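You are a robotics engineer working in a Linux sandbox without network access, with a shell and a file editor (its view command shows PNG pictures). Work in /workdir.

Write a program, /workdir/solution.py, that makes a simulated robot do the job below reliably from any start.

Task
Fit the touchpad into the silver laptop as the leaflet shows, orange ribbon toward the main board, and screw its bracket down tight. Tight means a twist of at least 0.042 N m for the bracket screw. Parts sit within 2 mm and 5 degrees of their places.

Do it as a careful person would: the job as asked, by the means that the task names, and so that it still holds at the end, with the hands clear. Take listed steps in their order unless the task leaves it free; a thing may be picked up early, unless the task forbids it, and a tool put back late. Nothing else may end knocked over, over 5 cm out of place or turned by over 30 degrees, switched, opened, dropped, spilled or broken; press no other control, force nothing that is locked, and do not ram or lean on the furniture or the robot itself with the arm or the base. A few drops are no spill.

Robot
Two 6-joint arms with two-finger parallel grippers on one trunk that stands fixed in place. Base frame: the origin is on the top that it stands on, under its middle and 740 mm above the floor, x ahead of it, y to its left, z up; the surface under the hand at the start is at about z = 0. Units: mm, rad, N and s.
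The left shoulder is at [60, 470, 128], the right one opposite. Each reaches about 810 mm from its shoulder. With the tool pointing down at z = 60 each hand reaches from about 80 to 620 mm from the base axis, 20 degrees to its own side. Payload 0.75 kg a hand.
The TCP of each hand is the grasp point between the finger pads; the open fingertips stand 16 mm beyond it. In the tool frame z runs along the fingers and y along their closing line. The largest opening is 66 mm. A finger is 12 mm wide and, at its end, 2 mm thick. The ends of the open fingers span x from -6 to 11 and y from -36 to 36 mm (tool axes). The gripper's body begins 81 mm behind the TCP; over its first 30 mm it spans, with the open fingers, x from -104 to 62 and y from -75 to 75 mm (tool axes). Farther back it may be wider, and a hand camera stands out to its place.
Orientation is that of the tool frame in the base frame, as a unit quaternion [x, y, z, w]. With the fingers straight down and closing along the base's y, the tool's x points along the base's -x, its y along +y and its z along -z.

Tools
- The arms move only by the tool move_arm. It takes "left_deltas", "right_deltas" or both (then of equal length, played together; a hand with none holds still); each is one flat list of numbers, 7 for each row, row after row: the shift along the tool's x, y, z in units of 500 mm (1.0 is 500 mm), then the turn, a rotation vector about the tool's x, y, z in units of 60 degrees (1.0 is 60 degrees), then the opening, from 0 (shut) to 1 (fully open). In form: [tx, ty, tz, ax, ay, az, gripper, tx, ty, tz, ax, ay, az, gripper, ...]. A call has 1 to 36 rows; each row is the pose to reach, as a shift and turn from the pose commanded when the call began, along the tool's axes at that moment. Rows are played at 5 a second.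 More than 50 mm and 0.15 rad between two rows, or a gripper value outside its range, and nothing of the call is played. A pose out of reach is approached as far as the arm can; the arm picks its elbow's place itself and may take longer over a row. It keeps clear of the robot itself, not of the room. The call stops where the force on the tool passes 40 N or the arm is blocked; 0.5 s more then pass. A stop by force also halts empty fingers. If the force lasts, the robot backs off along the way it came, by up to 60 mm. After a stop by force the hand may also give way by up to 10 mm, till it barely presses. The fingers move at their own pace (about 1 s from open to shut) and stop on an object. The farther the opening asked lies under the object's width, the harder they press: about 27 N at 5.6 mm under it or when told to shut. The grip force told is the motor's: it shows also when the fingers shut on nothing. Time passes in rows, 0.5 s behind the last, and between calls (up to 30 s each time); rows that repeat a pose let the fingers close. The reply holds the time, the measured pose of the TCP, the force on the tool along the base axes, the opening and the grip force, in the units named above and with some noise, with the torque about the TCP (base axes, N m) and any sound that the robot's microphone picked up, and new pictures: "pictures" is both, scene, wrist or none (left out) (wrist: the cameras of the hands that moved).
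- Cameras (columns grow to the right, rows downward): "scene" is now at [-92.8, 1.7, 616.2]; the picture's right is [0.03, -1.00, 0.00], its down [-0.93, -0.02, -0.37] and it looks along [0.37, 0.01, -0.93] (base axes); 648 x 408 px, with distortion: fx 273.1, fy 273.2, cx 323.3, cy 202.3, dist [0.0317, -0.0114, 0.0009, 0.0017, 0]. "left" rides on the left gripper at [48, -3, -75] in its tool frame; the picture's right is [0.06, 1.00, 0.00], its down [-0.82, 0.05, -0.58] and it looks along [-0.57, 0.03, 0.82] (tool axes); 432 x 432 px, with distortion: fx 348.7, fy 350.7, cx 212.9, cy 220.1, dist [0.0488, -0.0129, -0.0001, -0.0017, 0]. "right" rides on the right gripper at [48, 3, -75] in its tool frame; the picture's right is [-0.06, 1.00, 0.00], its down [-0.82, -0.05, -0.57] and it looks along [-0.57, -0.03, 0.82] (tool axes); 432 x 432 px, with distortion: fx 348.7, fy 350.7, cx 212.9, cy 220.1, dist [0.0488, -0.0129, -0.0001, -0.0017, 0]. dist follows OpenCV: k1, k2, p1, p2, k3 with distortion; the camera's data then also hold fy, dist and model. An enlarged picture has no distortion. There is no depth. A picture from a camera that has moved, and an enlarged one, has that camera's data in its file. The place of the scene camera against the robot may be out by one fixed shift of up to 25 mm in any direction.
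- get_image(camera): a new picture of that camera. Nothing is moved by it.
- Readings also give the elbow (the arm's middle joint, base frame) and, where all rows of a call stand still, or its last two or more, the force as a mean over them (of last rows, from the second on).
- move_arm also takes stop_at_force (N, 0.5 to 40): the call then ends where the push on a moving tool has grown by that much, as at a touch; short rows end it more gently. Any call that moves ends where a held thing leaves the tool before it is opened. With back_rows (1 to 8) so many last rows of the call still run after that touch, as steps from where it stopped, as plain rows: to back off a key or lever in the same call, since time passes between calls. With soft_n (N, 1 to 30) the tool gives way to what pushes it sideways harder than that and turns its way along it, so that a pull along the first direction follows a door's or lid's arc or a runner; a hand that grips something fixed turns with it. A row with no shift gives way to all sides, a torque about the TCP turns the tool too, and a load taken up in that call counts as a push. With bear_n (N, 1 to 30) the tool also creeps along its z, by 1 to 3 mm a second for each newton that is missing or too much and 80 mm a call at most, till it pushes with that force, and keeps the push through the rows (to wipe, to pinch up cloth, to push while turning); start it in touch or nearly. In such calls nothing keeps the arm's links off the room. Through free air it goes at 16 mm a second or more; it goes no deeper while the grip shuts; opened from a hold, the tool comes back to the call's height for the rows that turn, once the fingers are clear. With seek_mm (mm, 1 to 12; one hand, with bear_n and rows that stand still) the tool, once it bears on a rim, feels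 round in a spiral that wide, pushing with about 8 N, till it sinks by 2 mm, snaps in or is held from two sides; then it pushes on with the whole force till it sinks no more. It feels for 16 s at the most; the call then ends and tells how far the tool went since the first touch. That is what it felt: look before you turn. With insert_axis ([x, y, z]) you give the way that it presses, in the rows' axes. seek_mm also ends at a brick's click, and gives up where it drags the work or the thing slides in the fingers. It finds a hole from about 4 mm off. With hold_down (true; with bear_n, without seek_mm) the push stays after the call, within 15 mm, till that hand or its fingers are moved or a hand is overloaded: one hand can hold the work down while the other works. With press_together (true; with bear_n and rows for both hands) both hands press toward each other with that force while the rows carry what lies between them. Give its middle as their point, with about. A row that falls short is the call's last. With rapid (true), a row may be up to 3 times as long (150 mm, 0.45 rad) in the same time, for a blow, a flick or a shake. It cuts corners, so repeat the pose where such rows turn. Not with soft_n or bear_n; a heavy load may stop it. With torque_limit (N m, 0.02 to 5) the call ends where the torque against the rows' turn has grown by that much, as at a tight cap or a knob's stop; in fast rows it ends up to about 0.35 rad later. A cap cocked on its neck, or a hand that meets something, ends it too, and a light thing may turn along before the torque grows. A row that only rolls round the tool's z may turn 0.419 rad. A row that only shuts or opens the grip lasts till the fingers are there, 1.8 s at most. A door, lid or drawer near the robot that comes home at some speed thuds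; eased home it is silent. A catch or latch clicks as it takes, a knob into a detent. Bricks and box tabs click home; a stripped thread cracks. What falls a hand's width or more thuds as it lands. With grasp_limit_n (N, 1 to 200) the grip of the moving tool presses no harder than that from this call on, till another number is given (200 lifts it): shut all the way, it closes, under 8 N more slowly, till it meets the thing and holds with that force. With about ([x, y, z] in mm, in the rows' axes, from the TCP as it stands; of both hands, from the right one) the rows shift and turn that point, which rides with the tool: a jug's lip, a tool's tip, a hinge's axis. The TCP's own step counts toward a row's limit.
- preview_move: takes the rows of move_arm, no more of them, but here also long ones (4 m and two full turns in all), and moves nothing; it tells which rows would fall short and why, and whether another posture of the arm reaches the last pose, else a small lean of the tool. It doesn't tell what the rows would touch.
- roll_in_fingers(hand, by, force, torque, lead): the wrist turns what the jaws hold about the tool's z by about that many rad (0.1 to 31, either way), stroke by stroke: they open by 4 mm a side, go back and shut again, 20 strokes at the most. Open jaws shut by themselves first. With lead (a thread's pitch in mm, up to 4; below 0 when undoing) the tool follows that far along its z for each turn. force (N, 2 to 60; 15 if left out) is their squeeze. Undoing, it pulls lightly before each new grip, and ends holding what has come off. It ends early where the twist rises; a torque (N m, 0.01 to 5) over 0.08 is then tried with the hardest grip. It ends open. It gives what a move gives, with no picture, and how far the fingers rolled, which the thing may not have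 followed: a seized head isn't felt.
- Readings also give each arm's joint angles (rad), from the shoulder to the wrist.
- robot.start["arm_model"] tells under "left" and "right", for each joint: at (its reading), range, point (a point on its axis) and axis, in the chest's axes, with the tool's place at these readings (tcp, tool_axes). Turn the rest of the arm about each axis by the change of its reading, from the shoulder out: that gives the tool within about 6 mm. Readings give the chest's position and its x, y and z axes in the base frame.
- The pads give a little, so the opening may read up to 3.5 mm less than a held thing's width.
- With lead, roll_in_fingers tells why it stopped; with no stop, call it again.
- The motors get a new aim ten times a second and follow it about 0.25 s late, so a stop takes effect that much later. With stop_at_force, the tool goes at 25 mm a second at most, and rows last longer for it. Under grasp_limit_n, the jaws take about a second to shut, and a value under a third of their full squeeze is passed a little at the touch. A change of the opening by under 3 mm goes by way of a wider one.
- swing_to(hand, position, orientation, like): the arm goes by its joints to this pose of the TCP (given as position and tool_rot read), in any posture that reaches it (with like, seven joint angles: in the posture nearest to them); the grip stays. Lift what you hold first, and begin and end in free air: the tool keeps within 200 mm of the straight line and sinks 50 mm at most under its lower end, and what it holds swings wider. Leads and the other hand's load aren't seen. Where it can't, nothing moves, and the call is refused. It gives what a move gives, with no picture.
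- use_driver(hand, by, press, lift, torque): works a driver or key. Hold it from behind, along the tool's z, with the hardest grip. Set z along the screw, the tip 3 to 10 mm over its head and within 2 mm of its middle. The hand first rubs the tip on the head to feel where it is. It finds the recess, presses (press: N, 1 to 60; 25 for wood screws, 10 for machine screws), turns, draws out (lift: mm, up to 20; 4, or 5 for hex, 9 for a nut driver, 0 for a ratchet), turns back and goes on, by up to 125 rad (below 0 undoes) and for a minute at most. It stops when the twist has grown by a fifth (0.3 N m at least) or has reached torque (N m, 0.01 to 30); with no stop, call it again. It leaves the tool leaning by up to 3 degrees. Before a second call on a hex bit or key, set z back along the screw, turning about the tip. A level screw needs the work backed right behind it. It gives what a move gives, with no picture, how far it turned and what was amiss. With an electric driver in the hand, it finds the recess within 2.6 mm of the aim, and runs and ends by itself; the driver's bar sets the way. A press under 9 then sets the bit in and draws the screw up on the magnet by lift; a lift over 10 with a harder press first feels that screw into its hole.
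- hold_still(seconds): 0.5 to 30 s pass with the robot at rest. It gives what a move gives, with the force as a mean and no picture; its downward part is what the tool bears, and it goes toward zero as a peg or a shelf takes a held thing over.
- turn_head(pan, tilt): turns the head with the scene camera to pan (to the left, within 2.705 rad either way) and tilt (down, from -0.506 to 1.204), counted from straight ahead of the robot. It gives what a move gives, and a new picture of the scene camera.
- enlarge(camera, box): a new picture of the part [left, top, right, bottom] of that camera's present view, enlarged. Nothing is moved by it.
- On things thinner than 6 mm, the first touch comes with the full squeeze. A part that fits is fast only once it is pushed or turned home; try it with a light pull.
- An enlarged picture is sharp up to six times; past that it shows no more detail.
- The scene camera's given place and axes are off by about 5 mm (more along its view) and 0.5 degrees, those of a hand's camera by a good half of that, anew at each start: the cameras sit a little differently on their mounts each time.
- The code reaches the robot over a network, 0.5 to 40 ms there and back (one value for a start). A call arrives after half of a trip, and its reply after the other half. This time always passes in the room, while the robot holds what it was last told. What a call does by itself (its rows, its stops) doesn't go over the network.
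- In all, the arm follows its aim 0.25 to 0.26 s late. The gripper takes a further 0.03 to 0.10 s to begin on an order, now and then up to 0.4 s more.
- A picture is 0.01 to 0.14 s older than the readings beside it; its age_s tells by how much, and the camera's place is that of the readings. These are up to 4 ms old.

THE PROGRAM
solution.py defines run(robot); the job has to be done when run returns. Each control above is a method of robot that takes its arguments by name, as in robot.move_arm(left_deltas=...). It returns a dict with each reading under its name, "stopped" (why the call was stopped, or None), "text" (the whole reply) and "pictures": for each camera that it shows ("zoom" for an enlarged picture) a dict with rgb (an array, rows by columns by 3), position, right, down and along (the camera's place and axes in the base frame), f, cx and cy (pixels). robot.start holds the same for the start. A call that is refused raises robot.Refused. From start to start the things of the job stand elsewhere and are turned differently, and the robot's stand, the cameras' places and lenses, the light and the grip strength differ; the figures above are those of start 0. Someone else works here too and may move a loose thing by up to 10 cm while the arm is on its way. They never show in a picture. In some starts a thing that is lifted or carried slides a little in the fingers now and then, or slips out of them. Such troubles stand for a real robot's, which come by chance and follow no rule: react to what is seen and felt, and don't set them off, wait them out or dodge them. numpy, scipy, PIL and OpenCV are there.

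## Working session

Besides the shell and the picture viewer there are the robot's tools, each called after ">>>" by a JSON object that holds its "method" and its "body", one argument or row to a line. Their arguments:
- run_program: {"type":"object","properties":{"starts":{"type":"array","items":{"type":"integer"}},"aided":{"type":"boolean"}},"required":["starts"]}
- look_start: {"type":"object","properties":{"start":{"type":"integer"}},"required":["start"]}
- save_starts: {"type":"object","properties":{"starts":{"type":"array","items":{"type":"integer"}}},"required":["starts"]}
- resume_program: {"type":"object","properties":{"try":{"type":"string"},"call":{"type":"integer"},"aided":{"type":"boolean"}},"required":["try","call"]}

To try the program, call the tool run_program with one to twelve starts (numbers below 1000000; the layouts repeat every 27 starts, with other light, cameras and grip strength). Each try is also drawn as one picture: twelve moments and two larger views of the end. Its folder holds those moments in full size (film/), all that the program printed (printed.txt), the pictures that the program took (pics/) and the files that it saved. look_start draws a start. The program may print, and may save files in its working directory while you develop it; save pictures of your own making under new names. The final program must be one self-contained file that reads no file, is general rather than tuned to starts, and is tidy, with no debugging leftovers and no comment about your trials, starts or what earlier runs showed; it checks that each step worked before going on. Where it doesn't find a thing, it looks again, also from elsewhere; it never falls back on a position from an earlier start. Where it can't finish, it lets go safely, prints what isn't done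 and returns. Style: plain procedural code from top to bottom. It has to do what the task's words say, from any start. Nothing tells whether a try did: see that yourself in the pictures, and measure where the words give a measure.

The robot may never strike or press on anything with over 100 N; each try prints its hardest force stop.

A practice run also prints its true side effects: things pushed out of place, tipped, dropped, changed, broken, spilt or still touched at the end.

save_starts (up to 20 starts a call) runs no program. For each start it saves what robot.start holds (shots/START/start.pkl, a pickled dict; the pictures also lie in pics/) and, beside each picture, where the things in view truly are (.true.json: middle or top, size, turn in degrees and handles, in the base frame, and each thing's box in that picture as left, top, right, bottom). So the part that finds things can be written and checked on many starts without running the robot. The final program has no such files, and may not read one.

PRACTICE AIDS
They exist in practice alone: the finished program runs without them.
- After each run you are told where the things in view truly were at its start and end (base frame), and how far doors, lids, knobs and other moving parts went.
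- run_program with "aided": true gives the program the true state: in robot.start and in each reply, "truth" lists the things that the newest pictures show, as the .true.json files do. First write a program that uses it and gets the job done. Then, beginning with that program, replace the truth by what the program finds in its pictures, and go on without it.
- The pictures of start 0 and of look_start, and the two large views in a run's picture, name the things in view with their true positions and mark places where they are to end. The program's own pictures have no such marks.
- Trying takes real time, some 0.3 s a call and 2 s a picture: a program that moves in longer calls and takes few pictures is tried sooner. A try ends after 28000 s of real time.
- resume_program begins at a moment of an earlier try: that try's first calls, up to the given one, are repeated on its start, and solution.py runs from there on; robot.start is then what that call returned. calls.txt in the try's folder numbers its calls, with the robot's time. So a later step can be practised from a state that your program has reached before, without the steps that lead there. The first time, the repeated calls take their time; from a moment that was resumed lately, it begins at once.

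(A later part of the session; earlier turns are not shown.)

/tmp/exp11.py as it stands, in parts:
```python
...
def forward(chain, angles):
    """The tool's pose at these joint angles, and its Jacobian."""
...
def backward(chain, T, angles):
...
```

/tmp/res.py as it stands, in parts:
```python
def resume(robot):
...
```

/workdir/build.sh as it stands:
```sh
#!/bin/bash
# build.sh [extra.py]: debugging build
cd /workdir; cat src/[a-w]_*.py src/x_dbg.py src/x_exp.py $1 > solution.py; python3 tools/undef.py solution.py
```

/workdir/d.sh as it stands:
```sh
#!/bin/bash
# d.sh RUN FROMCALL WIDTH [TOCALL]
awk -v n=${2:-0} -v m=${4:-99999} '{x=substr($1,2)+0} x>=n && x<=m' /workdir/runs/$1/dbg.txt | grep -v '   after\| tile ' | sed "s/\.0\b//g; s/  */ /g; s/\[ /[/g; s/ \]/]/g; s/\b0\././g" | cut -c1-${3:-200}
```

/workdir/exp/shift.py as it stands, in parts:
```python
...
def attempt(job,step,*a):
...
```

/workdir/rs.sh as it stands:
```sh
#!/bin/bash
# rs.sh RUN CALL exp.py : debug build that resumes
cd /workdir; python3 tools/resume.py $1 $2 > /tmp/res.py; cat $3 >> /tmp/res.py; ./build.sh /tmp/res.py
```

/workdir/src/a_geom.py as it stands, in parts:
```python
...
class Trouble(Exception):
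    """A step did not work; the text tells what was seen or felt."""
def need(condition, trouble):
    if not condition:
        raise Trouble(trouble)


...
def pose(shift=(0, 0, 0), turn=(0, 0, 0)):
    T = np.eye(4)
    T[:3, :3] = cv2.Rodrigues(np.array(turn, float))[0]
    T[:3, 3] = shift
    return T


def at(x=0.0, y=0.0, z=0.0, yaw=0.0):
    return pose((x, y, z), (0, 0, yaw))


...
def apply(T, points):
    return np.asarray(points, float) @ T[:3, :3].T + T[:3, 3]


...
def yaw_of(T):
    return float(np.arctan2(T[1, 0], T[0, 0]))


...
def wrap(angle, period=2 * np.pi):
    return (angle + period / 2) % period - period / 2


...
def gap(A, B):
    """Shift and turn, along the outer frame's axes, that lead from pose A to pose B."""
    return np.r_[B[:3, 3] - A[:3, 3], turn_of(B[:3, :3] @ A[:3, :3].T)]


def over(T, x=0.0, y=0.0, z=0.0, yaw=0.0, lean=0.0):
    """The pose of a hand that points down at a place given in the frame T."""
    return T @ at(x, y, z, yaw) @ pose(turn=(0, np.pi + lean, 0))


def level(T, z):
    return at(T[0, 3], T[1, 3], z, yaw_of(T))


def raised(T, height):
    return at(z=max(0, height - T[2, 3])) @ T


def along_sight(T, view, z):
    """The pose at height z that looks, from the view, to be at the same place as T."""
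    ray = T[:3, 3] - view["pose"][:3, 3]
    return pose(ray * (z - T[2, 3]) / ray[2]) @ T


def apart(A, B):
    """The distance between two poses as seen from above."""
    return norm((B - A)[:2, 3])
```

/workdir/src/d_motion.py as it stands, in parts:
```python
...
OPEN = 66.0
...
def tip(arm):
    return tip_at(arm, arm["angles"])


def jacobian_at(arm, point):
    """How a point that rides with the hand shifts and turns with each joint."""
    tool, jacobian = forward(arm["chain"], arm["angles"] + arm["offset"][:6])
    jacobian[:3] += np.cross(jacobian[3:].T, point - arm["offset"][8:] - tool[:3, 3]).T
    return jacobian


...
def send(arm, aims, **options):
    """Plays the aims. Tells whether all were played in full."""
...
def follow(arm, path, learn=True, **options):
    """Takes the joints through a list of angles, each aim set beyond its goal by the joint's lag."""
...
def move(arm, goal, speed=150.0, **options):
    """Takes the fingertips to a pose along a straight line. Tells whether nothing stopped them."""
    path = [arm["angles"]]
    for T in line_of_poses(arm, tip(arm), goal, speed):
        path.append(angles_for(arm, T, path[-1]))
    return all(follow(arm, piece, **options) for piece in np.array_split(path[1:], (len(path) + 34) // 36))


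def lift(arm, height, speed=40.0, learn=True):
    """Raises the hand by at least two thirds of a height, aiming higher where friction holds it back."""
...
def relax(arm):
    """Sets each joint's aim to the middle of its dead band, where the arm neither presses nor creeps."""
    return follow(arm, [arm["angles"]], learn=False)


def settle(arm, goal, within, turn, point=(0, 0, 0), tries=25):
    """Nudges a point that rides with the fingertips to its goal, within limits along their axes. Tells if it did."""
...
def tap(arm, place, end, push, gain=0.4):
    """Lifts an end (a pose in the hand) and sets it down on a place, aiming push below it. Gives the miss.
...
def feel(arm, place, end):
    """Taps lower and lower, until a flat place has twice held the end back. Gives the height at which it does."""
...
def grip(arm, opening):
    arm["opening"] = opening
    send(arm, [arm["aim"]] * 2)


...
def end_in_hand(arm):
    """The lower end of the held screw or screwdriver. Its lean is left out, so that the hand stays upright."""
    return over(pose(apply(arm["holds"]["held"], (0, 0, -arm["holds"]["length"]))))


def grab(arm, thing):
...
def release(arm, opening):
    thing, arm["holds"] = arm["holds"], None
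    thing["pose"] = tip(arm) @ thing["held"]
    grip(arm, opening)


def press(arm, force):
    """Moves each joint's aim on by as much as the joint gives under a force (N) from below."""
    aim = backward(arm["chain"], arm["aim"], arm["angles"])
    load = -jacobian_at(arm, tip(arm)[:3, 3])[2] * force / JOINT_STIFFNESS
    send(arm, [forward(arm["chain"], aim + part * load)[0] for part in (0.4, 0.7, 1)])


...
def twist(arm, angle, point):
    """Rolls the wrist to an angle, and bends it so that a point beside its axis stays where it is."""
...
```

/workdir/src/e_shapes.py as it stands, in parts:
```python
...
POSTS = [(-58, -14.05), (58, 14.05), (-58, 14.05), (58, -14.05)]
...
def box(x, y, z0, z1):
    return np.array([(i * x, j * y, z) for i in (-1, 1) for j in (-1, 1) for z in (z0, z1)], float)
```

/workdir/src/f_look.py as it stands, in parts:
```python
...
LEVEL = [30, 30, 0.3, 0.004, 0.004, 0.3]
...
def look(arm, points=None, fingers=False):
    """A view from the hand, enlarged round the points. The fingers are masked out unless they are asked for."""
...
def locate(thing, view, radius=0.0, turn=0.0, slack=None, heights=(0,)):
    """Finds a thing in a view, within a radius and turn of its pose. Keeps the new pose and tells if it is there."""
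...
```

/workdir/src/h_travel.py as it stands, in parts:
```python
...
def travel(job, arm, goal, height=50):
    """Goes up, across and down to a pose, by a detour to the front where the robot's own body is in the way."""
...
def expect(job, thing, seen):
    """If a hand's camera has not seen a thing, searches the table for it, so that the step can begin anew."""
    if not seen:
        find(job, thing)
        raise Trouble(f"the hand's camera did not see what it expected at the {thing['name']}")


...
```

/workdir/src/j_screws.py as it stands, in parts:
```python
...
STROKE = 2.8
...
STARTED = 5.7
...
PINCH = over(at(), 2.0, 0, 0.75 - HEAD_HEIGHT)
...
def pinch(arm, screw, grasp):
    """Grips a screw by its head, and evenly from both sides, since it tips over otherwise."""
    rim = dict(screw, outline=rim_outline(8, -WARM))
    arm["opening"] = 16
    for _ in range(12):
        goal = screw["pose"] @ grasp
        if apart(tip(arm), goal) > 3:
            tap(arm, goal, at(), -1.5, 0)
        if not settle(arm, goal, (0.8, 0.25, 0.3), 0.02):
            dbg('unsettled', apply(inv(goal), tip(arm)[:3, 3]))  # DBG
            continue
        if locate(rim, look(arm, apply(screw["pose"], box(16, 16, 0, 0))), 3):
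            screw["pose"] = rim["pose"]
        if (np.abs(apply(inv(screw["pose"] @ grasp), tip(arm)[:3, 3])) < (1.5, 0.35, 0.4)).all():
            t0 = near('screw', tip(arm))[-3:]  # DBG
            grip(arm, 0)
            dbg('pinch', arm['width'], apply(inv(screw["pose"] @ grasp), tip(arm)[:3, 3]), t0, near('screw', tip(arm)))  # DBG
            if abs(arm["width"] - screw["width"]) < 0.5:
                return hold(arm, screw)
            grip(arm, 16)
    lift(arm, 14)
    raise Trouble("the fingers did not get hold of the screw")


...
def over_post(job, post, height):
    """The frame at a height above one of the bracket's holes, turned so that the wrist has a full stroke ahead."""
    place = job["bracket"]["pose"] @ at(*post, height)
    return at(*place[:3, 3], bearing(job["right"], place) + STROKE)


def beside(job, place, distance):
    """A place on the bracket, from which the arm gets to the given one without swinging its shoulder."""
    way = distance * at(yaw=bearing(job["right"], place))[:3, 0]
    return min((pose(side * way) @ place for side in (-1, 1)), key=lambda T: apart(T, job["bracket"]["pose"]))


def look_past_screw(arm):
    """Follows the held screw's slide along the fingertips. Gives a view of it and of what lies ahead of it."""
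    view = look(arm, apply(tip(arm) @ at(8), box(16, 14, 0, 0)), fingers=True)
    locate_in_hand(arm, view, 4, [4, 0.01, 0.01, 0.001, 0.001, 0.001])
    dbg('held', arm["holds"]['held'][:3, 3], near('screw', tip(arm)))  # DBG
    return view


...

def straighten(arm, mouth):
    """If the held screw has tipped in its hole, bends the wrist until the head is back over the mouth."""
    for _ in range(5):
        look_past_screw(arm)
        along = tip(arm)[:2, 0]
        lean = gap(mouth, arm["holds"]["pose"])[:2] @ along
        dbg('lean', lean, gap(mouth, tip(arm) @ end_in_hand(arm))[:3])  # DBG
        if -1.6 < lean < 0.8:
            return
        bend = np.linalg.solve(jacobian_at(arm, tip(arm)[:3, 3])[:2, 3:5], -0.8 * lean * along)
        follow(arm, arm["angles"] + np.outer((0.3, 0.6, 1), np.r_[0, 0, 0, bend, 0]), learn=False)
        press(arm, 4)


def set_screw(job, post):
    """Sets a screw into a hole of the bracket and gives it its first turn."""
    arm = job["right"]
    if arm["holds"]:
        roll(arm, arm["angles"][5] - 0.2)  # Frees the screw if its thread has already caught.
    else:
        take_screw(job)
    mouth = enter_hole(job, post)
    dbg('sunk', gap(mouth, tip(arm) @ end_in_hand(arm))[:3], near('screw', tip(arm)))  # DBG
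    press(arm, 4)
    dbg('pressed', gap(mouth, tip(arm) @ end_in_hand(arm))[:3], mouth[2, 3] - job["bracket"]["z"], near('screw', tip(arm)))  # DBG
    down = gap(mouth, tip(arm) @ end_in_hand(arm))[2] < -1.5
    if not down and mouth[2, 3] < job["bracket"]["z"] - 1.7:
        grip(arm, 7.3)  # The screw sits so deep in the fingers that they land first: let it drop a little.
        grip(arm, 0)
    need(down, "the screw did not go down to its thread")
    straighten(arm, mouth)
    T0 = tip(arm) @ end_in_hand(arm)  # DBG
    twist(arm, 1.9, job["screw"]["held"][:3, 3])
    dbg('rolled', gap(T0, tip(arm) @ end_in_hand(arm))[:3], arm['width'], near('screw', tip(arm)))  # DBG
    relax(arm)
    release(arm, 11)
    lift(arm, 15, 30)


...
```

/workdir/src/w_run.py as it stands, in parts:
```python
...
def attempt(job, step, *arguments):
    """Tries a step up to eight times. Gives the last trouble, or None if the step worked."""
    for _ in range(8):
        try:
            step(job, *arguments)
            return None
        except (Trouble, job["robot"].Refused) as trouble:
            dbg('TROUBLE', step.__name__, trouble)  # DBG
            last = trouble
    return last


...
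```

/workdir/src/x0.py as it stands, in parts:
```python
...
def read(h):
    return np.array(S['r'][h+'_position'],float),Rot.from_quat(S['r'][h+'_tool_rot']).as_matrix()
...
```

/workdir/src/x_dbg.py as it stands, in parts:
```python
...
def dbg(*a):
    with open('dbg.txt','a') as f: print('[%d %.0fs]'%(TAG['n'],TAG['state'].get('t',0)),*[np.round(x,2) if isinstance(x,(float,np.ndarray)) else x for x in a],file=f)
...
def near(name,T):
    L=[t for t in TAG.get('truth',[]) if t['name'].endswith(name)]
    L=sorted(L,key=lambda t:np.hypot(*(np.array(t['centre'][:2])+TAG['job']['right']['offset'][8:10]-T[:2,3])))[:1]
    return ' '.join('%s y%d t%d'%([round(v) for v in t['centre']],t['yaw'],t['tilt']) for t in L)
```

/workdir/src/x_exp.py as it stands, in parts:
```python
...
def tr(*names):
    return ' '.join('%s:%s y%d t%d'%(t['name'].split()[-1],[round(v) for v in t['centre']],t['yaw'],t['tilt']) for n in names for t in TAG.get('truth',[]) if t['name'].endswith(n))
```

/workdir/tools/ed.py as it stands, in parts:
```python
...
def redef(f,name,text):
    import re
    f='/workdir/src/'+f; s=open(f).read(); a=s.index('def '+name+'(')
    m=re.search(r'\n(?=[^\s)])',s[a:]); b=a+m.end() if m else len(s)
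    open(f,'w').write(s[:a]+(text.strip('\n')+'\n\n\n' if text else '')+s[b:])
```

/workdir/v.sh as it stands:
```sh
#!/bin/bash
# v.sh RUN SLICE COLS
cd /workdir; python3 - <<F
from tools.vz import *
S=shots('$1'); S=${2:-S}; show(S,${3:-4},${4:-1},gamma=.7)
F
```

View /tmp/a.png

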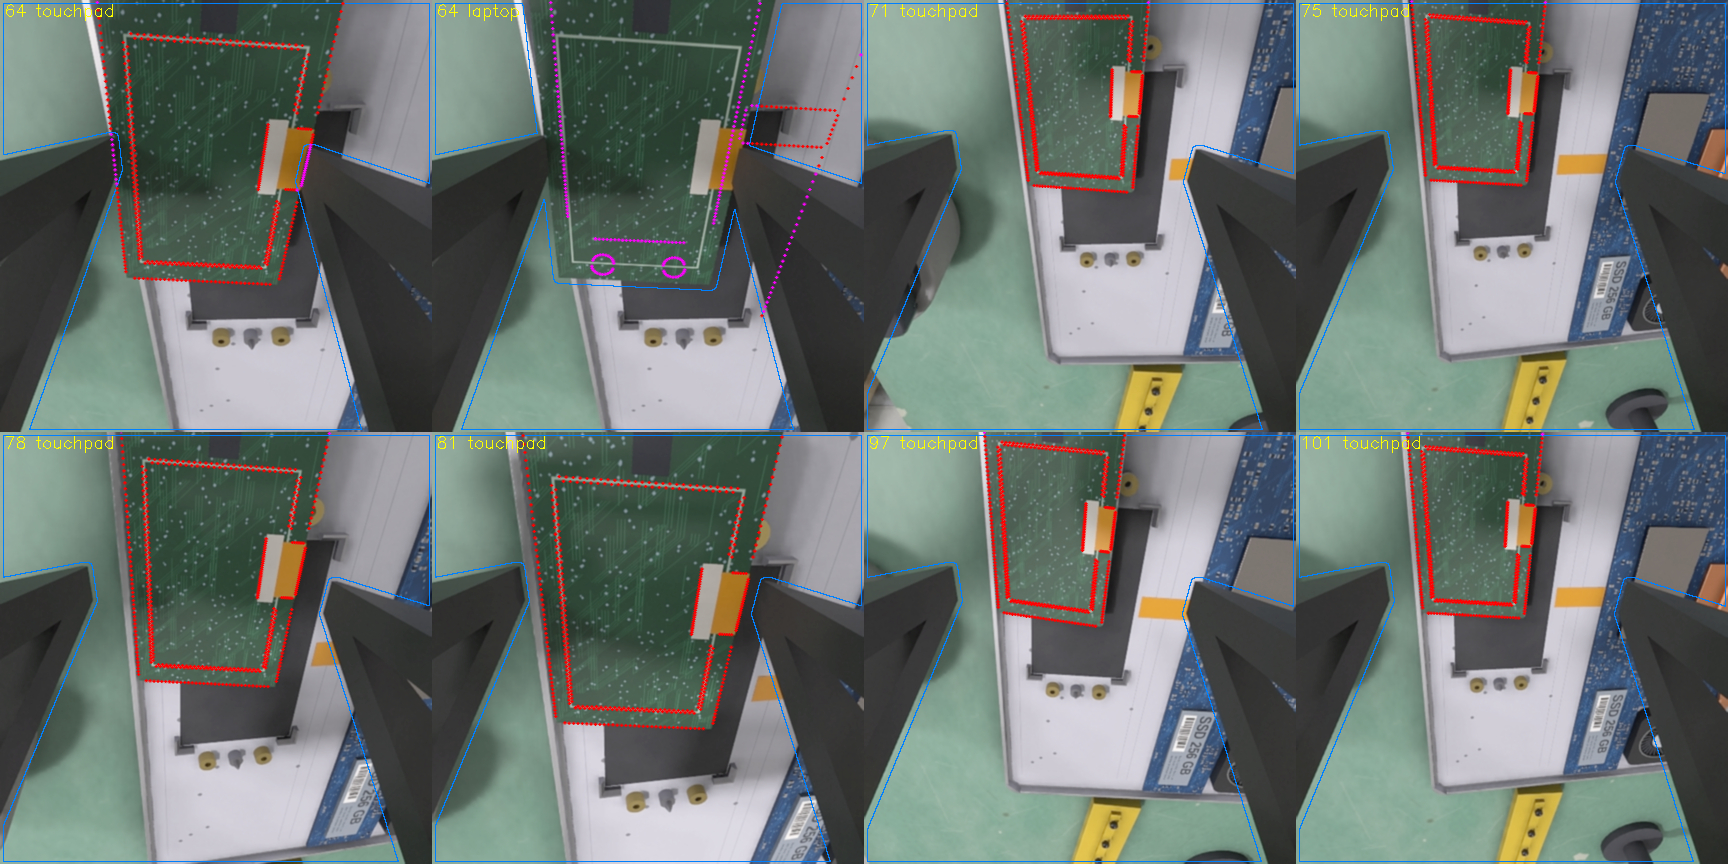

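```bash
cd /workdir; python3 - <<'E'
from tools.ed import *
redef('j_screws.py','straighten','''
def first_turn(arm):
    """Gives the held screw, which is pressed into its hole, most of a turn, and lets it go."""
    look_past_screw(arm)
    T0 = tip(arm) @ end_in_hand(arm)  # DBG
    twist(arm, 1.9, arm["holds"]["held"][:3, 3])
    dbg('rolled', gap(T0, tip(arm) @ end_in_hand(arm))[:3], arm['width'], near('screw', tip(arm)))  # DBG
    relax(arm)
    release(arm, 11)
    lift(arm, 15, 30)
''')
s=open('src/j_screws.py').read()
a=s.index('    straighten(arm, mouth)\n'); 
s=s[:a]+'''    first_turn(arm)


def stand_up(job, place, lean):
    """Rights a screw that leans in its hole, by pinching it from the side that it leans to."""
    arm, screw = job["right"], job["screw"]
    turn = wrap(np.arctan2(lean[1], lean[0]) - yaw_of(place), np.pi) - np.pi / 2
    screw["pose"] = level(place @ at(yaw=turn), place[2, 3])
    arm["opening"] = 3
    move(arm, at(z=12) @ screw["pose"] @ PINCH, 80)
    floor = feel(arm, over(beside(job, level(screw["pose"], job["bracket"]["z"]), 16)), at(3.5))
    screw["pose"][2, 3] = floor + STARTED
    lift(arm, 18, learn=False)
    grip(arm, 16)
    tap(arm, screw["pose"] @ PINCH, at(), -6, 1)
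    tap(arm, screw["pose"] @ PINCH, at(), -1.5, 0)
    settle(arm, screw["pose"] @ PINCH, (0.8, 0.3, 0.4), 0.02)
    dbg('stand up', floor, lean, near('screw', tip(arm)))  # DBG
    grab(arm, screw)
    dbg('stood up', near('screw', tip(arm)))  # DBG
    press(arm, 4)
    first_turn(arm)


def check_screw(job, post):
    """Makes sure that a screw stands upright in its hole. One that leans is righted, to be checked again."""
    arm, bracket = job["right"], job["bracket"]
    goal = over(over_post(job, post, 18), yaw=-STROKE)
    move(arm, raised(tip(arm), goal[2, 3]), 40)
    arm["opening"] = OPEN
    travel(job, arm, goal, 50 if apart(tip(arm), goal) > 20 else 0)
    view = look(arm, apply(over_post(job, post, 0), box(36, 36, 0, 0)))
    expect(job, bracket, locate(bracket, view, 8, slack=LEVEL))
    bracket["pose"] = level(bracket["pose"], bracket["z"])
    place = over_post(job, post, STARTED)
    head = dict(job["head"], pose=place, least=0.5)
    need(locate(head, view, 6), "a screw was not seen in its hole")
    if head["share"] < job["head"]["least"] or apart(head["pose"], place) > 1.8:
        stand_up(job, place, gap(place, head["pose"]))
        raise Trouble("a screw does not stand upright in its hole")
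    dbg('STARTED', gap(place, head['pose'])[:2], near('screw', head['pose']))  # DBG
'''
open('src/j_screws.py','w').write(s)
E
python3 - <<'E'
import glob,re,numpy as np
X=[]
for d in glob.glob('/workdir/runs/07[34]_*'):
    L=open(d+'/dbg.txt').read().split('\n')
    for a,b in zip(L,L[1:]):
        if 'STARTED' in b:
            v=[float(x) for x in re.findall(r'-?\d+\.\d*',a)]; X.append((v[1],np.hypot(v[2],v[3])))
X=np.array(X); print(len(X),np.sort(X[:,0])[:8],np.sort(X[:,1])[-8:].round(1),np.median(X[:,1]))
E
./v.sh 074_start74 "[s for s in S if s['n']==252][:1]+[s for s in S if s['name']=='bracket' and s['n']<140][-1:]" 2 2
```

```text
65 [0.88 0.89 0.92 0.95 0.95 0.95 0.95 0.95] [0.8 0.8 0.9 0.9 0.9 1.  1.1 1.1] 0.4909175083453431
```

View /tmp/a.png

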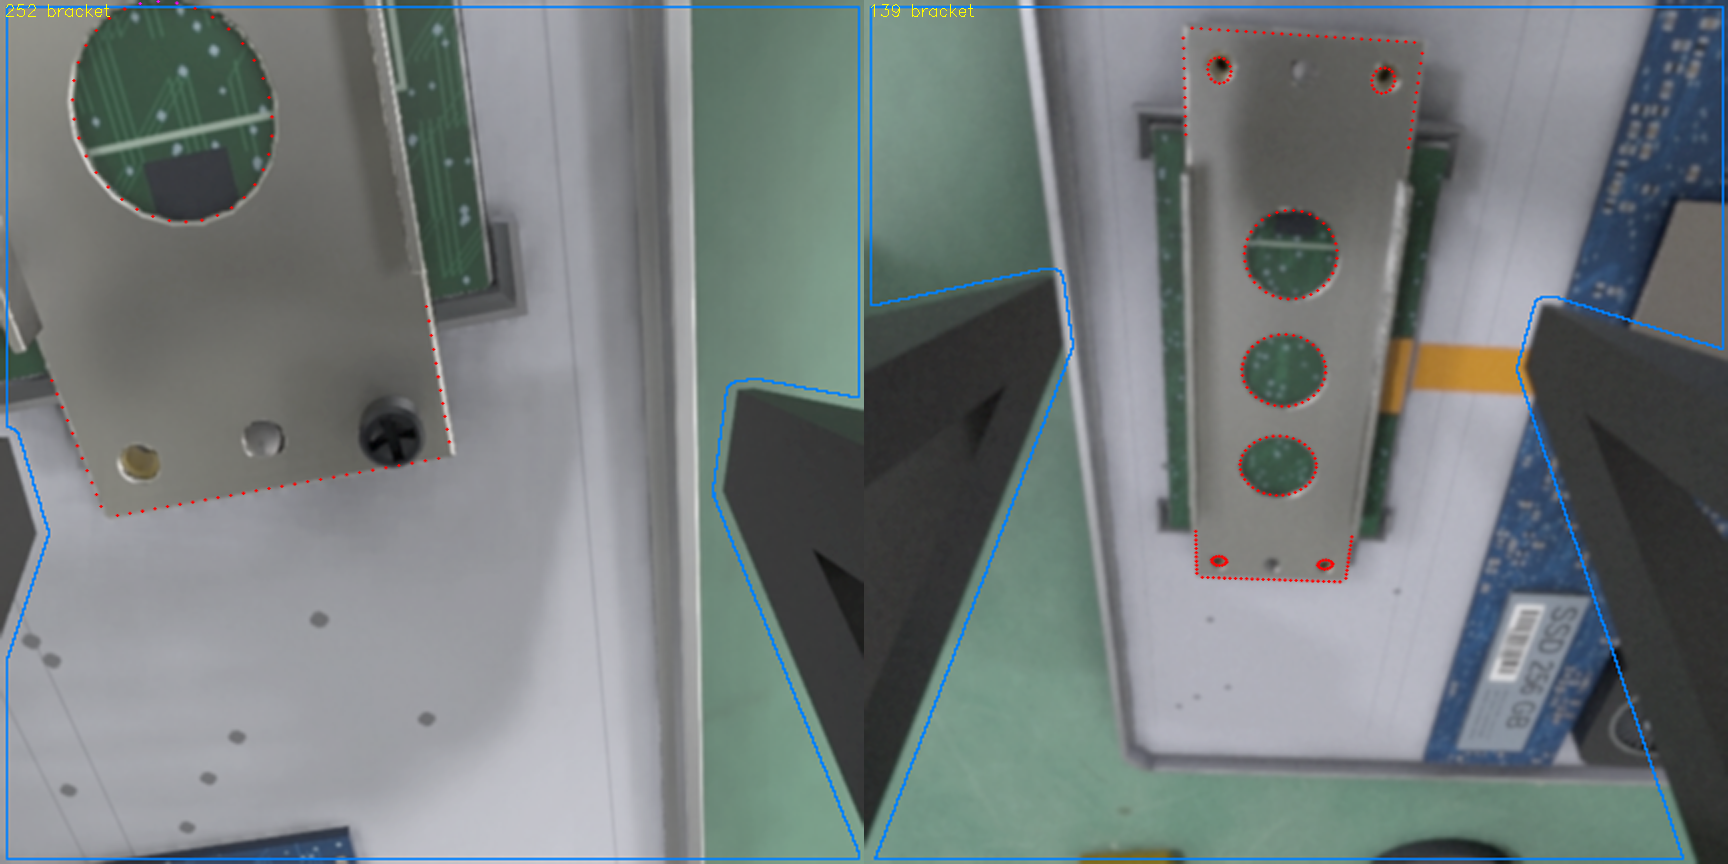

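```bash
cd /workdir; python3 - <<'E'
from tools.ed import *
redef('j_screws.py','stand_up','''
def stand_up(job, post, head, view):
    """Rights a screw that leans in its hole, by pinching it from the side that it leans to."""
    arm, screw = job["right"], job["screw"]
    place = over_post(job, post, STARTED)
    x, y = gap(place, head["pose"])[:2]
    turn = at(yaw=wrap(np.arctan2(y, x) - yaw_of(place), np.pi) - np.pi / 2)
    patch = over(over_post(job, (0.75 * post[0], 0), 0) @ turn)
    arm["opening"] = 3
    move(arm, at(z=18) @ patch, 80)
    screw["pose"] = along_sight(place, view, feel(arm, patch, at(3.5)) + STARTED) @ turn
    lift(arm, 18, learn=False)
    arm["opening"] = 16
    for push, gain in ((-7, 0.8), (-1.5, 0)):
        tap(arm, screw["pose"] @ PINCH, at(), push, gain)
    settle(arm, screw["pose"] @ PINCH, (0.8, 0.3, 0.4), 0.02)
    dbg('stand up', screw['pose'][:3, 3], x, y, near('screw', tip(arm)))  # DBG
    grab(arm, screw)
    press(arm, 4)
    first_turn(arm)
''')
sub('j_screws.py','stand_up(job, place, gap(place, head["pose"]))','stand_up(job, post, head, view)')
E
cat > exp/str.py <<'E'
def run(robot):
    job=resume(robot); arm=job['right']
    print(attempt(job,check_screw,POSTS[1]))
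    print(''.join(l[:110].rstrip()+'\n' for l in open('dbg.txt') if 'locate screw ' not in l)[:2500])
E
./rs.sh 074_start74 304 exp/str.py
```

```text
(no output)
```

>>> {"method": "resume_program", "body": {
  "try": "074_start74",
  "call": 304,
  "aided": true
}}

```text
start 74: the program ran to its end; ended at 539 s after 142 calls; force stops 0; side effects: none; picture: runs/076_start74/film.png
truly, at the start (base frame, mm): green touchpad middle [302.0, 369.0, 14.0], turned -59.0 degrees; touchpad bracket middle [223.0, 327.0, 16.0], turned -64.0 degrees; small screwdriver middle [226.0, -237.0, 76.0], turned -93.0 degrees; leaflet middle [497.0, -32.0, 133.0], turned -82.0 degrees; silver laptop middle [208.0, 30.0, 10.0], turned -90.0 degrees; duct tape middle [530.0, -390.0, 24.0], turned -90.0 degrees; screwdriver stand middle [225.0, -236.0, 23.0], turned -93.0 degrees; parts board middle [262.0, 348.0, 6.0], turned -62.0 degrees; screw rack middle [95.0, -285.0, 7.0], turned -81.0 degrees; blue drive carton middle [250.0, -560.0, 9.0], turned -95.0 degrees; mug middle [520.0, 430.0, 48.0], turned 60.0 degrees; green memory carton middle [110.0, -570.0, 9.0], turned -86.0 degrees
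truly, at the end (base frame, mm): green touchpad middle [140.0, 29.0, 11.0], turned -90.0 degrees; touchpad bracket middle [139.0, 30.0, 18.0], turned -90.0 degrees; bracket screw middle [157.0, -30.0, 18.0], turned -136.0 degrees; silver laptop middle [209.0, 30.0, 10.0], turned -90.0 degrees; screwdriver stand middle [225.0, -236.0, 23.0], turned -93.0 degrees; small screwdriver middle [226.0, -237.0, 76.0], turned -93.0 degrees; screw rack middle [95.0, -284.0, 7.0], turned -81.0 degrees; parts board middle [262.0, 348.0, 6.0], turned -62.0 degrees; mug middle [520.0, 430.0, 48.0], turned 60.0 degrees; leaflet middle [497.0, -32.0, 133.0], turned -82.0 degrees
308 315s] locate bracket 0.45 0.98 [ 0.61 -1.55  0.36  0.14 -0.01  0.32] @ [135.59  13.8   14.96]
[308 315s] locate screw's head 0.68 0.67 [-2.93 -0.87 -0.   -0.   -0.   -0.  ] @ [147.52 -44.86  20.3 ]
[310 320s] tap -4 [-0.12 -0.56  6.35] 3.5 0.38
[311 322s] tap -4 [0.15 0.29 3.87] 3.3 0.26
[312 325s] tap 1.0 [-0.23 -0.38  0.95] 11.7 0.23
[313 327s] tap 0.65 [-0.53 -0.35  0.98] 9.0 0.15
[315 331s] tap -7 [0.62 0.08 7.76] 2.9 0.24
[316 334s] tap -1.5 [0.27 0.28 1.88] 3.2 0.29
[330 344s] stand up [150.32 -44.38  21.28] -2.93 -0.87 [152, -29, 17] y-138 t44
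[331 345s] grab screw 2.4 [ 4.99 -4.49 -1.43  0.37  0.24  0.38]
[332 347s] TROUBLE check_screw the fingers did not get hold of the screw
[336 351s] locate bracket 0.41 0.98 [ 0.18  0.24  0.16  0.12 -0.02  0.12] @ [135.77  14.04  14.76]
[336 351s] locate screw's head 0.61 0.92 [-2.98 -0.36 -0.01 -0.   -0.    0.  ] @ [147.77 -44.09  20.29]
[338 355s] tap -4 [-0.38 -0.34  3.94] 3.3 0.21
[339 357s] tap 1.0 [-0.11  0.28  1.05] 9.3 0.07
[340 360s] tap 0.55 [-0.02  0.33  1.08] 8.7 0.05
[342 365s] tap -7 [ 1.37 -0.73  6.98] 3.4 0.16
[343 367s] tap -1.5 [-2.    0.33  1.38] 2.8 0.03
[346 369s] stand up [150.6  -44.2   21.38] -2.98 -0.36 [153, -28, 18] y-92 t65
[347 370s] grab screw 2.4 [ 2.81 -0.21 -1.67 -0.07  0.05 -0.41]
[348 372s] TROUBLE check_screw the fingers did not get hold of the screw
[352 375s] locate bracket 0.42 0.97 [-0.19 -0.08  0.13  0.09 -0.02 -0.16] @ [135.57  13.96  14.73]
[352 375s] locate screw's head 0.57 0.62 [ 0.66 -0.67 -0.    0.    0.    0.  ] @ [151.06 -44.51  20.3 ]
[354 385s] tap -4 [-0.12 -0.84  4.44] 2.2 0.13
[355 388s] tap 1.0 [0.06 0.62 1.09] 8.0 0.17
[356 390s] tap 0.51 [0.04 0.95 1.06] 7.9 0.19
[358 394s] tap -7 [-0.18  0.3   6.95] 2.6 0.23
[359 397s] tap -1.5 [ 0.14 -0.02  2.  ] 3.1 0.11
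[363 400s] stand up [150.26 -44.3   21.36] 0.66 -0.67 [157, -28, 18] y-88 t86
[364 401s] grab screw 2.4 [ 0.43  0.24 -1.33  0.03 -0.31  0.18]
[365 403s] TROUBLE check_screw the fingers did not get hold of the screw
[369 412s] locate bracket 0.42 0.95 [ 0.23  0.64  0.27  0.15 -0.04  0.01] @ [135.8   14.61  14.87]
[369 412s] locate screw's head 0.53 0.62 [ 3.48 -0.42 -0.    0.    0.    0.  ] @ [154.12 -43.61  20.3 ]
[371 415s] tap -4 [-0.57 -0.19  4.47] 3.6 0.07
[372 418s] tap 1.0 [-0.44  0.21  0.84] 10.1 0.17
[373 420s] tap 0.76 [ 0.28 -0.7   1.07] 6.9 0.17
[375 425s] tap -7 [-0.18  0.68  7.5 ] 2.8 0.37
[376 427s] tap -1.5 [-0.4  -0.14  1.96] 3.5 0.33
[379 429s] stand up [150.49 -43.66  21.37] 3.4
```

```bash
cd /workdir; python3 - <<'E'
from tools.ed import *
sub('j_screws.py','''def first_turn(arm''','''def straighten(arm, mouth):
    """If the screw has tipped in the fingers, holds it lightly and carries its head back over the hole's mouth."""
    for _ in range(5):
        look_past_screw(arm)
        along = tip(arm)[:2, 0]
        lean = gap(mouth, arm["holds"]["pose"])[:2] @ along
        dbg('lean', lean, gap(mouth, tip(arm) @ end_in_hand(arm))[:3])  # DBG
        if -1.6 < lean < 0.8:
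            return
        relax(arm)
        grip(arm, 5.8)
        dbg('light', arm['width'], arm['reply']['right_gripper_force'])  # DBG
        bend = np.linalg.solve(jacobian_at(arm, tip(arm)[:3, 3])[:2, 3:5], -lean * along)
        follow(arm, arm["angles"] + np.outer((0.3, 0.6, 1), np.r_[0, 0, 0, bend, 0]), learn=False)
        grip(arm, 0)
        press(arm, 4)


def first_turn(arm''')
E
cat > exp/str.py <<'E'
def run(robot):
    job=resume(robot); arm=job['right']
    mouth=pose((.4,.6,3.03))@tip(arm)@end_in_hand(arm)
    straighten(arm,mouth)
    first_turn(arm)
    print(attempt(job,check_screw,POSTS[1]))
    print(''.join(l[:110].rstrip()+'\n' for l in open('dbg.txt') if 'locate screw ' not in l)[:1800])
E
./rs.sh 074_start74 298 exp/str.py
```

```text
(no output)
```

>>> {"method": "resume_program", "body": {
  "try": "074_start74",
  "call": 298,
  "aided": true
}}

```text
start 74: the program ran to its end; ended at 482 s after 113 calls; force stops 0; side effects: none; picture: runs/077_start74/film.png
truly, at the start (base frame, mm): green touchpad middle [302.0, 369.0, 14.0], turned -59.0 degrees; touchpad bracket middle [223.0, 327.0, 16.0], turned -64.0 degrees; small screwdriver middle [226.0, -237.0, 76.0], turned -93.0 degrees; leaflet middle [497.0, -32.0, 133.0], turned -82.0 degrees; silver laptop middle [208.0, 30.0, 10.0], turned -90.0 degrees; duct tape middle [530.0, -390.0, 24.0], turned -90.0 degrees; screwdriver stand middle [225.0, -236.0, 23.0], turned -93.0 degrees; parts board middle [262.0, 348.0, 6.0], turned -62.0 degrees; screw rack middle [95.0, -285.0, 7.0], turned -81.0 degrees; blue drive carton middle [250.0, -560.0, 9.0], turned -95.0 degrees; mug middle [520.0, 430.0, 48.0], turned 60.0 degrees; green memory carton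 middle [110.0, -570.0, 9.0], turned -86.0 degrees
truly, at the end (base frame, mm): green touchpad middle [140.0, 29.0, 11.0], turned -90.0 degrees; touchpad bracket middle [140.0, 30.0, 18.0], turned -90.0 degrees; bracket screw middle [125.0, 88.0, 17.0], turned 179.0 degrees; bracket screw middle [169.0, -50.0, 13.0], turned 167.0 degrees; silver laptop middle [209.0, 30.0, 10.0], turned -90.0 degrees; screwdriver stand middle [225.0, -236.0, 23.0], turned -93.0 degrees; small screwdriver middle [226.0, -237.0, 76.0], turned -93.0 degrees; screw rack middle [95.0, -284.0, 7.0], turned -81.0 degrees; parts board middle [262.0, 348.0, 6.0], turned -62.0 degrees; leaflet middle [497.0, -32.0, 133.0], turned -82.0 degrees; mug middle [520.0, 430.0, 48.0], turned 60.0 degrees
a screw was not seen in its hole
[300 297s] held [-0.64 -0.04 -3.17] [153, -30, 17] y63 t20
[300 297s] lean -3.2 [-1.5  -2.89 -3.1 ]
[302 299s] light 6.7 3.2
[307 308s] held [ 0.94 -0.02 -3.17] [155, -26, 20] y99 t43
[307 308s] lean 1.84 [ 1.27  1.49 -2.82]
[309 309s] light 6.5 3.4
[314 318s] held [ 1.8  -0.32 -3.16] [154, -30, 20] y100 t44
[314 318s] lean -0.65 [ 0.32 -1.   -3.01]
[316 319s] held [ 1.81 -0.32 -3.16] [154, -30, 20] y100 t44
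[317 327s] rolled [-1.01 -2.3  -0.64] 6.5 [153, -31, 19] y-167 t44
[324 337s] locate bracket 0.43 0.97 [ 0.87 -0.96  0.1   0.15 -0.02  0.2 ] @ [135.84  14.39  14.7 ]
[324 337s] locate screw's head 0.68 0.6 [-2.57 -4.32  0.   -0.    0.   -0.  ] @ [148.02 -47.76  20.3 ]
[326 343s] tap -4 [0.57 0.24 5.76] 2.4 0.28
[327 346s] tap -4 [-0.79 -0.63  2.84] 4.1 0.17
[328 348s] tap -4 [-0.45 -0.7   4.84] 2.7 0.05
[329 351s] tap 1.0 [0.01 1.13 1.04] 11.4 0.08
[330 353s] tap 0.56 [-0.04 -0.69  0.95] 8.8 0.11
[332 357s] tap -7 [-0.12 -0.16  6.94] 2.6 0.19
[333 360s] tap -1.5 [ 0.1  -0.02  1.81] 3.3 0.22
[340 365s] stand up [150.44 -43.82  21.25] -2.57 -4.32 [153, -32, 18] y-173 t65
[341 366s] grab screw 6.0 [ 1.58  0.06 -3.14 -0.36  0.01  0.06]
[344 368s] held [ 1.38 -0.   -3.14] [154, -28, 18] y-127 t79
[345 376s] rolled [-0.64  0.06 -0.03] 6.0 [153, -28, 18] y55 t80
[348 379s] TROUBLE check_screw a screw does not stand upright in its hole
[352 386s] locate bracket 0.42 0.98 [-0.23 -0.06  0.33  0.15 -0.01  0.01] @ [135.61  14.33  14.93]
[352 386s] locate screw's head 0.64 0.71 [-0.43 -0.45 -0.   -0.   -0.   -0.  ] @ [149.94 -43.94  20.3 ]
[354 392s] tap -4 [0.98 0.08 5.07] 2.8 0.01
[355 395s] tap -4 [-0.14 -0.34  4.24] 3.2 0.18
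[356 397s] tap 1.0 [-0.35  0.3   1.23] 7.2 0.12
[357 400s] tap 0.37 [-0.35 -0.33  0.95] 8.5 0.17
[358 402s] tap 0.65 [-0.45 -0.51  0.96] 8.2 0.18
[360 4
```

```bash
cd /workdir; cat > exp/str2.py <<'E'
def run(robot):
    job=resume(robot); arm=job['right']
    mouth=pose((.4,.6,3.03))@tip(arm)@end_in_hand(arm)
    along = tip(arm)[:2, 0]; print(along)
    for k in range(9):
        look_past_screw(arm)
        lean = gap(mouth, arm["holds"]["pose"])[:2] @ along
        print('lean %.1f held %.1f'%(lean,arm['holds']['held'][0,3]), gap(mouth, tip(arm) @ end_in_hand(arm))[:3].round(1),arm['force'],near('screw',tip(arm)),tr('bracket'))
        aim=backward(arm["chain"], arm["aim"], arm["angles"])
        aim[3:5]+=np.linalg.solve(jacobian_at(arm, tip(arm)[:3, 3])[:2, 3:5], 1.2 * along)
        send(arm,[forward(arm['chain'],aim)[0]]*2)
E
./rs.sh 074_start74 298 exp/str2.py
```

```text
(no output)
```

>>> {"method": "resume_program", "body": {
  "try": "074_start74",
  "call": 298,
  "aided": true
}}

```text
start 74: the program ran to its end; ended at 311 s after 27 calls; force stops 0; side effects: tp bracket is still touched; tp screw is still touched; picture: runs/078_start74/film.png
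truly, at the start (base frame, mm): green touchpad middle [302.0, 369.0, 14.0], turned -59.0 degrees; touchpad bracket middle [223.0, 327.0, 16.0], turned -64.0 degrees; small screwdriver middle [226.0, -237.0, 76.0], turned -93.0 degrees; leaflet middle [497.0, -32.0, 133.0], turned -82.0 degrees; silver laptop middle [208.0, 30.0, 10.0], turned -90.0 degrees; duct tape middle [530.0, -390.0, 24.0], turned -90.0 degrees; screwdriver stand middle [225.0, -236.0, 23.0], turned -93.0 degrees; parts board middle [262.0, 348.0, 6.0], turned -62.0 degrees; screw rack middle [95.0, -285.0, 7.0], turned -81.0 degrees; blue drive carton middle [250.0, -560.0, 9.0], turned -95.0 degrees; mug middle [520.0, 430.0, 48.0], turned 60.0 degrees; green memory carton middle [110.0, -570.0, 9.0], turned -86.0 degrees
truly, at the end (base frame, mm): green touchpad middle [140.0, 30.0, 11.0], turned -90.0 degrees; touchpad bracket middle [140.0, 30.0, 18.0], turned -90.0 degrees; bracket screw middle [154.0, -28.0, 17.0], turned 69.0 degrees; silver laptop middle [209.0, 30.0, 10.0], turned -90.0 degrees; screwdriver stand middle [225.0, -236.0, 23.0], turned -93.0 degrees; small screwdriver middle [226.0, -237.0, 76.0], turned -93.0 degrees; screw rack middle [95.0, -284.0, 7.0], turned -81.0 degrees; parts board middle [262.0, 348.0, 6.0], turned -62.0 degrees; leaflet middle [497.0, -32.0, 133.0], turned -82.0 degrees; mug middle [520.0, 430.0, 48.0], turned 60.0 degrees
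[0.5197604  0.85431189]
lean -3.2 held -0.6 [-1.5 -2.9 -3.1] [0.3 1.6 8.7] [153, -30, 17] y63 t20 bracket:[140, 29, 18] y-90 t0
lean -3.2 held -0.7 [-1.4 -2.9 -3.2] [-0.3 -2.   8.4] [153, -30, 17] y63 t21 bracket:[140, 29, 18] y-90 t0
lean -2.2 held -0.8 [-1.  -2.  -3.2] [0.2 1.4 7.4] [153, -29, 17] y64 t21 bracket:[140, 30, 18] y-90 t0
lean -2.3 held -0.8 [-1.  -2.  -3.3] [-1.2 -2.8  7.4] [153, -29, 17] y64 t21 bracket:[140, 30, 18] y-90 t0
lean -2.0 held -1.2 [-1.  -1.7 -3.5] [-1.  -2.  10.1] [154, -28, 17] y65 t18 bracket:[140, 30, 18] y-90 t0
lean -1.3 held -1.9 [-0.5 -1.1 -3.6] [-0.6  0.4 12.5] [154, -28, 17] y68 t0 bracket:[139, 30, 18] y-90 t0
lean -1.3 held -1.9 [-0.5 -1.  -3.6] [-3.2 -6.3 11.1] [154, -28, 17] y69 t0 bracket:[139, 30, 18] y-90 t0
lean -1.3 held -2.0 [-0.5 -1.  -3.6] [-3.1 -5.7 13.8] [154, -28, 17] y69 t0 bracket:[139, 30, 18] y-90 t0
lean -1.3 held -2.2 [-0.5 -1.  -3.7] [-2.5 -6.4 13.6] [154, -28, 17] y69 t0 bracket:[140, 30, 18] y-90 t0
```

```bash
cd /workdir; cp old/src7/j_screws.py src/j_screws.py; python3 - <<'E'
from tools.ed import *
sub('j_screws.py','''def set_screw(job''','''def straighten(arm, mouth):
    """If the screw has tipped in the fingers, bends the wrist bit by bit until its head is back over the mouth."""
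    for _ in range(9):
        look_past_screw(arm)
        along = tip(arm)[:2, 0]
        lean = gap(mouth, arm["holds"]["pose"])[:2] @ along
        if -1.6 < lean < 0.8:
            return
        dbg('TROUBLE LEAN', lean, gap(mouth, tip(arm) @ end_in_hand(arm))[:3], near('screw', tip(arm)))  # DBG
        aim = backward(arm["chain"], arm["aim"], arm["angles"])
        aim[3:5] -= np.linalg.solve(jacobian_at(arm, tip(arm)[:3, 3])[:2, 3:5], 1.2 * np.sign(lean) * along)
        send(arm, [forward(arm["chain"], aim)[0]] * 2)


def set_screw(job''','''    look_past_screw(arm)
    T0 =''','''    straighten(arm, mouth)
    T0 =''')
E
cat > exp/str.py <<'E'
def run(robot):
    job=resume(robot); arm=job['right']
    mouth=pose(-np.array(GAP))@tip(arm)@end_in_hand(arm)
    straighten(arm,mouth)
    twist(arm, 1.9, job["screw"]["held"][:3, 3])
    relax(arm)
    release(arm, 11)
    lift(arm, 15, 30)
    print(attempt(job,check_screw,min(POSTS,key=lambda p:apart(over_post(job,p,0),mouth))))
    print(''.join(l[:110].rstrip()+'\n' for l in open('dbg.txt') if 'locate' not in l and 'held' not in l)[:1800])
E
(echo "GAP=(-.4,-.6,-3.03)"; cat exp/str.py) > /tmp/e.py; ./rs.sh 074_start74 298 /tmp/e.py; ./d.sh 074_start76 455 130 476 | grep -v "locate bit\|locate screwdriver" | tail -22; ./d.sh 074_start76 875 130 935 | grep -v "locate bit\|locate screwdriver" | grep -B4 TROUBLE
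```

```text
[455 528s] bit [-.42 -.45 43.5] [.62 .7 -92.49] True
[455 528s] locate screw's head .72 .95 [-1.12 -1.34 -.01 -. . .] @ [112.54 101.7 20.29]
[456 531s] tap -4 [.78 -.77 5.36] -.4 .62
[457 534s] tap -4 [.78 .69 2.48] -1.2 .48
[458 536s] tap -4 [.66 -.03 3.26] -1.3 .4
[459 539s] tap 1 [.17 -.06 1.68] 1.5 .29
[460 541s] tap -.08 [-.35 -.53 1.69] -.4 .35
[461 544s] tap -4 [-.76 -.58 4.45] -1.1 .71
[462 546s] tap 1 [.01 .09 -.59] -1.2 .27
[463 549s] tap 2.19 [-.42 .06 -2.12] -1.8 .14
[464 551s] tap 3.72 [-.62 .93 -.33] 1.6 .25
[465 554s] tap 1.93 [.19 .46 -.54] 1.1 .15
[466 556s] tap 1.6 [.16 .9 .64] 0 .13
[467 559s] tap 1.6 [.33 -.39 .81] 1.1 .09
[468 562s] tap 1.6 [.07 -.77 .84] -.2 .09
[469 564s] tap 1.6 [.71 .72 .84] .7 .08
[470 567s] tap 1.6 [.76 -1.54 .48] .5 .32
[471 569s] tap 1.6 [-.59 .77 .89] -.1 .36
[472 572s] tap 1.6 [.13 .31 .85] .6 .1
[473 574s] tap 1.6 [-.45 .94 .71] .2 .32
[474 577s] tap 1.6 [-.15 .25 .74] 1.3 .11
[474 577s] TROUBLE drive_screw the bit did not go into the screw's head
[893 1182s] tap 1.6 [-.4 -.73 .6] 1.5 .31
[894 1184s] tap 1.6 [.24 -.93 .99] 2 .32
[895 1187s] tap 1.6 [-.25 -.31 .73] .9 .21
[896 1190s] tap 1.6 [-.41 .79 1.07] -.4 .14
[896 1190s] TROUBLE drive_screw the bit did not go into the screw's head
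```

>>> {"method": "resume_program", "body": {
  "try": "074_start74",
  "call": 298,
  "aided": true
}}

```text
start 74: the program ran to its end; ended at 322 s after 24 calls; force stops 0; side effects: none; picture: runs/079_start74/film.png
truly, at the start (base frame, mm): green touchpad middle [302.0, 369.0, 14.0], turned -59.0 degrees; touchpad bracket middle [223.0, 327.0, 16.0], turned -64.0 degrees; small screwdriver middle [226.0, -237.0, 76.0], turned -93.0 degrees; leaflet middle [497.0, -32.0, 133.0], turned -82.0 degrees; silver laptop middle [208.0, 30.0, 10.0], turned -90.0 degrees; duct tape middle [530.0, -390.0, 24.0], turned -90.0 degrees; screwdriver stand middle [225.0, -236.0, 23.0], turned -93.0 degrees; parts board middle [262.0, 348.0, 6.0], turned -62.0 degrees; screw rack middle [95.0, -285.0, 7.0], turned -81.0 degrees; blue drive carton middle [250.0, -560.0, 9.0], turned -95.0 degrees; mug middle [520.0, 430.0, 48.0], turned 60.0 degrees; green memory carton middle [110.0, -570.0, 9.0], turned -86.0 degrees
truly, at the end (base frame, mm): green touchpad middle [140.0, 29.0, 11.0], turned -90.0 degrees; touchpad bracket middle [139.0, 30.0, 18.0], turned -90.0 degrees; bracket screw middle [125.0, 87.0, 17.0], turned -172.0 degrees; bracket screw middle [154.0, -29.0, 17.0], turned 176.0 degrees; silver laptop middle [209.0, 30.0, 10.0], turned -90.0 degrees; screwdriver stand middle [225.0, -236.0, 23.0], turned -93.0 degrees; small screwdriver middle [226.0, -237.0, 76.0], turned -93.0 degrees; screw rack middle [95.0, -284.0, 7.0], turned -81.0 degrees; parts board middle [262.0, 348.0, 6.0], turned -62.0 degrees; leaflet middle [497.0, -32.0, 133.0], turned -82.0 degrees; mug middle [520.0, 430.0, 48.0], turned 60.0 degrees
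None
[300 297s] TROUBLE LEAN -3.2 [-1.5  -2.89 -3.1 ] [153, -30, 17] y63 t20
[303 298s] TROUBLE LEAN -3.17 [-1.42 -2.9  -3.19] [153, -30, 17] y63 t21
[306 300s] TROUBLE LEAN -2.22 [-0.98 -2.   -3.17] [153, -29, 17] y64 t21
[309 302s] TROUBLE LEAN -2.25 [-1.01 -2.01 -3.28] [153, -29, 17] y64 t21
[312 304s] TROUBLE LEAN -1.96 [-0.95 -1.66 -3.46] [154, -28, 17] y65 t18
[322 322s] STARTED [0.32 0.1 ] [154, -29, 17] y176 t0
```

```bash
cd /workdir; python3 - <<'E'
from tools.ed import *
sub('w_run.py','up to eight times','up to twelve times','range(8)','range(12)')
E
grep "pressed" runs/068_start61/dbg.txt | sed -n 4p; (echo "GAP=(.81,-3.47,-2.82)"; cat exp/str.py) > /tmp/e.py; ./rs.sh 068_start61 322 /tmp/e.py
```

```text
[322 402s] pressed [ 0.81 -3.47 -2.82] -1.07 [125, -34, 17] y46 t0
```

>>> {"method": "resume_program", "body": {
  "try": "068_start61",
  "call": 322,
  "aided": true
}}

```text
start 61: the program ran to its end; ended at 437 s after 35 calls; force stops 0; side effects: none; picture: runs/080_start61/film.png
truly, at the start (base frame, mm): green touchpad middle [253.0, 315.0, 14.0], turned -90.0 degrees; touchpad bracket middle [163.0, 320.0, 16.0], turned -95.0 degrees; leaflet middle [473.0, 48.0, 133.0], turned -89.0 degrees; silver laptop middle [208.0, 30.0, 10.0], turned -90.0 degrees; small screwdriver middle [188.0, -292.0, 76.0], turned -87.0 degrees; screwdriver stand middle [188.0, -291.0, 23.0], turned -87.0 degrees; parts board middle [208.0, 317.0, 6.0], turned -93.0 degrees; mug middle [520.0, 430.0, 48.0], turned 60.0 degrees; screw rack middle [14.0, -232.0, 7.0], turned -89.0 degrees; duct tape middle [530.0, -390.0, 24.0], turned -90.0 degrees
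truly, at the end (base frame, mm): green touchpad middle [138.0, 25.0, 11.0], turned -89.0 degrees; touchpad bracket middle [138.0, 25.0, 18.0], turned -89.0 degrees; bracket screw middle [123.0, 83.0, 17.0], turned 132.0 degrees; bracket screw middle [153.0, -32.0, 17.0], turned 127.0 degrees; bracket screw middle [151.0, 84.0, 17.0], turned 131.0 degrees; bracket screw middle [125.0, -33.0, 17.0], turned 132.0 degrees; silver laptop middle [207.0, 27.0, 10.0], turned -89.0 degrees; screw rack middle [15.0, -232.0, 7.0], turned -89.0 degrees; screwdriver stand middle [188.0, -291.0, 23.0], turned -87.0 degrees; small screwdriver middle [188.0, -292.0, 76.0], turned -87.0 degrees; parts board middle [208.0, 317.0, 6.0], turned -93.0 degrees; mug middle [520.0, 430.0, 48.0], turned 60.0 degrees; leaflet middle [473.0, 48.0, 133.0], turned -89.0 degrees
truly, parts that move: flat brown box left front ear turns from 90 (shut) to 0 (open) degrees: -0 at the start, -0 to -0 on the way, -0 at the end; flat brown box left side turns from 90 (shut) to 0 (open) degrees: 0 at the start, 0 to 0 on the way, 0 at the end
None
[324 403s] TROUBLE LEAN -4.02 [ 0.04 -4.67 -2.8 ] [125, -34, 17] y46 t0
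[327 405s] TROUBLE LEAN -4.11 [-0.04 -4.73 -2.95] [125, -34, 17] y45 t0
[330 406s] TROUBLE LEAN -4.12 [-0.03 -4.73 -3.05] [125, -34, 17] y45 t0
[333 408s] TROUBLE LEAN -4.0 [ 0.16 -4.65 -3.19] [125, -34, 17] y45 t0
[336 410s] TROUBLE LEAN -3.92 [ 0.22 -4.56 -3.2 ] [125, -33, 17] y44 t0
[339 412s] TROUBLE LEAN -3.96 [ 0.37 -4.66 -3.03] [125, -33, 17] y44 t0
[342 413s] TROUBLE LEAN -3.84 [ 0.4  -4.5  -3.04] [125, -33, 17] y45 t0
[345 415s] TROUBLE LEAN -3.76 [ 0.24 -4.31 -3.24] [125, -33, 17] y45 t0
[348 417s] TROUBLE LEAN -3.67 [ 0.24 -4.19 -3.24] [125, -33, 17] y46 t0
[353 429s] SHORT LIFT 15 6.68
[357 437s] STARTED [-0.16 -0.12] [125, -33, 17] y132 t0
```

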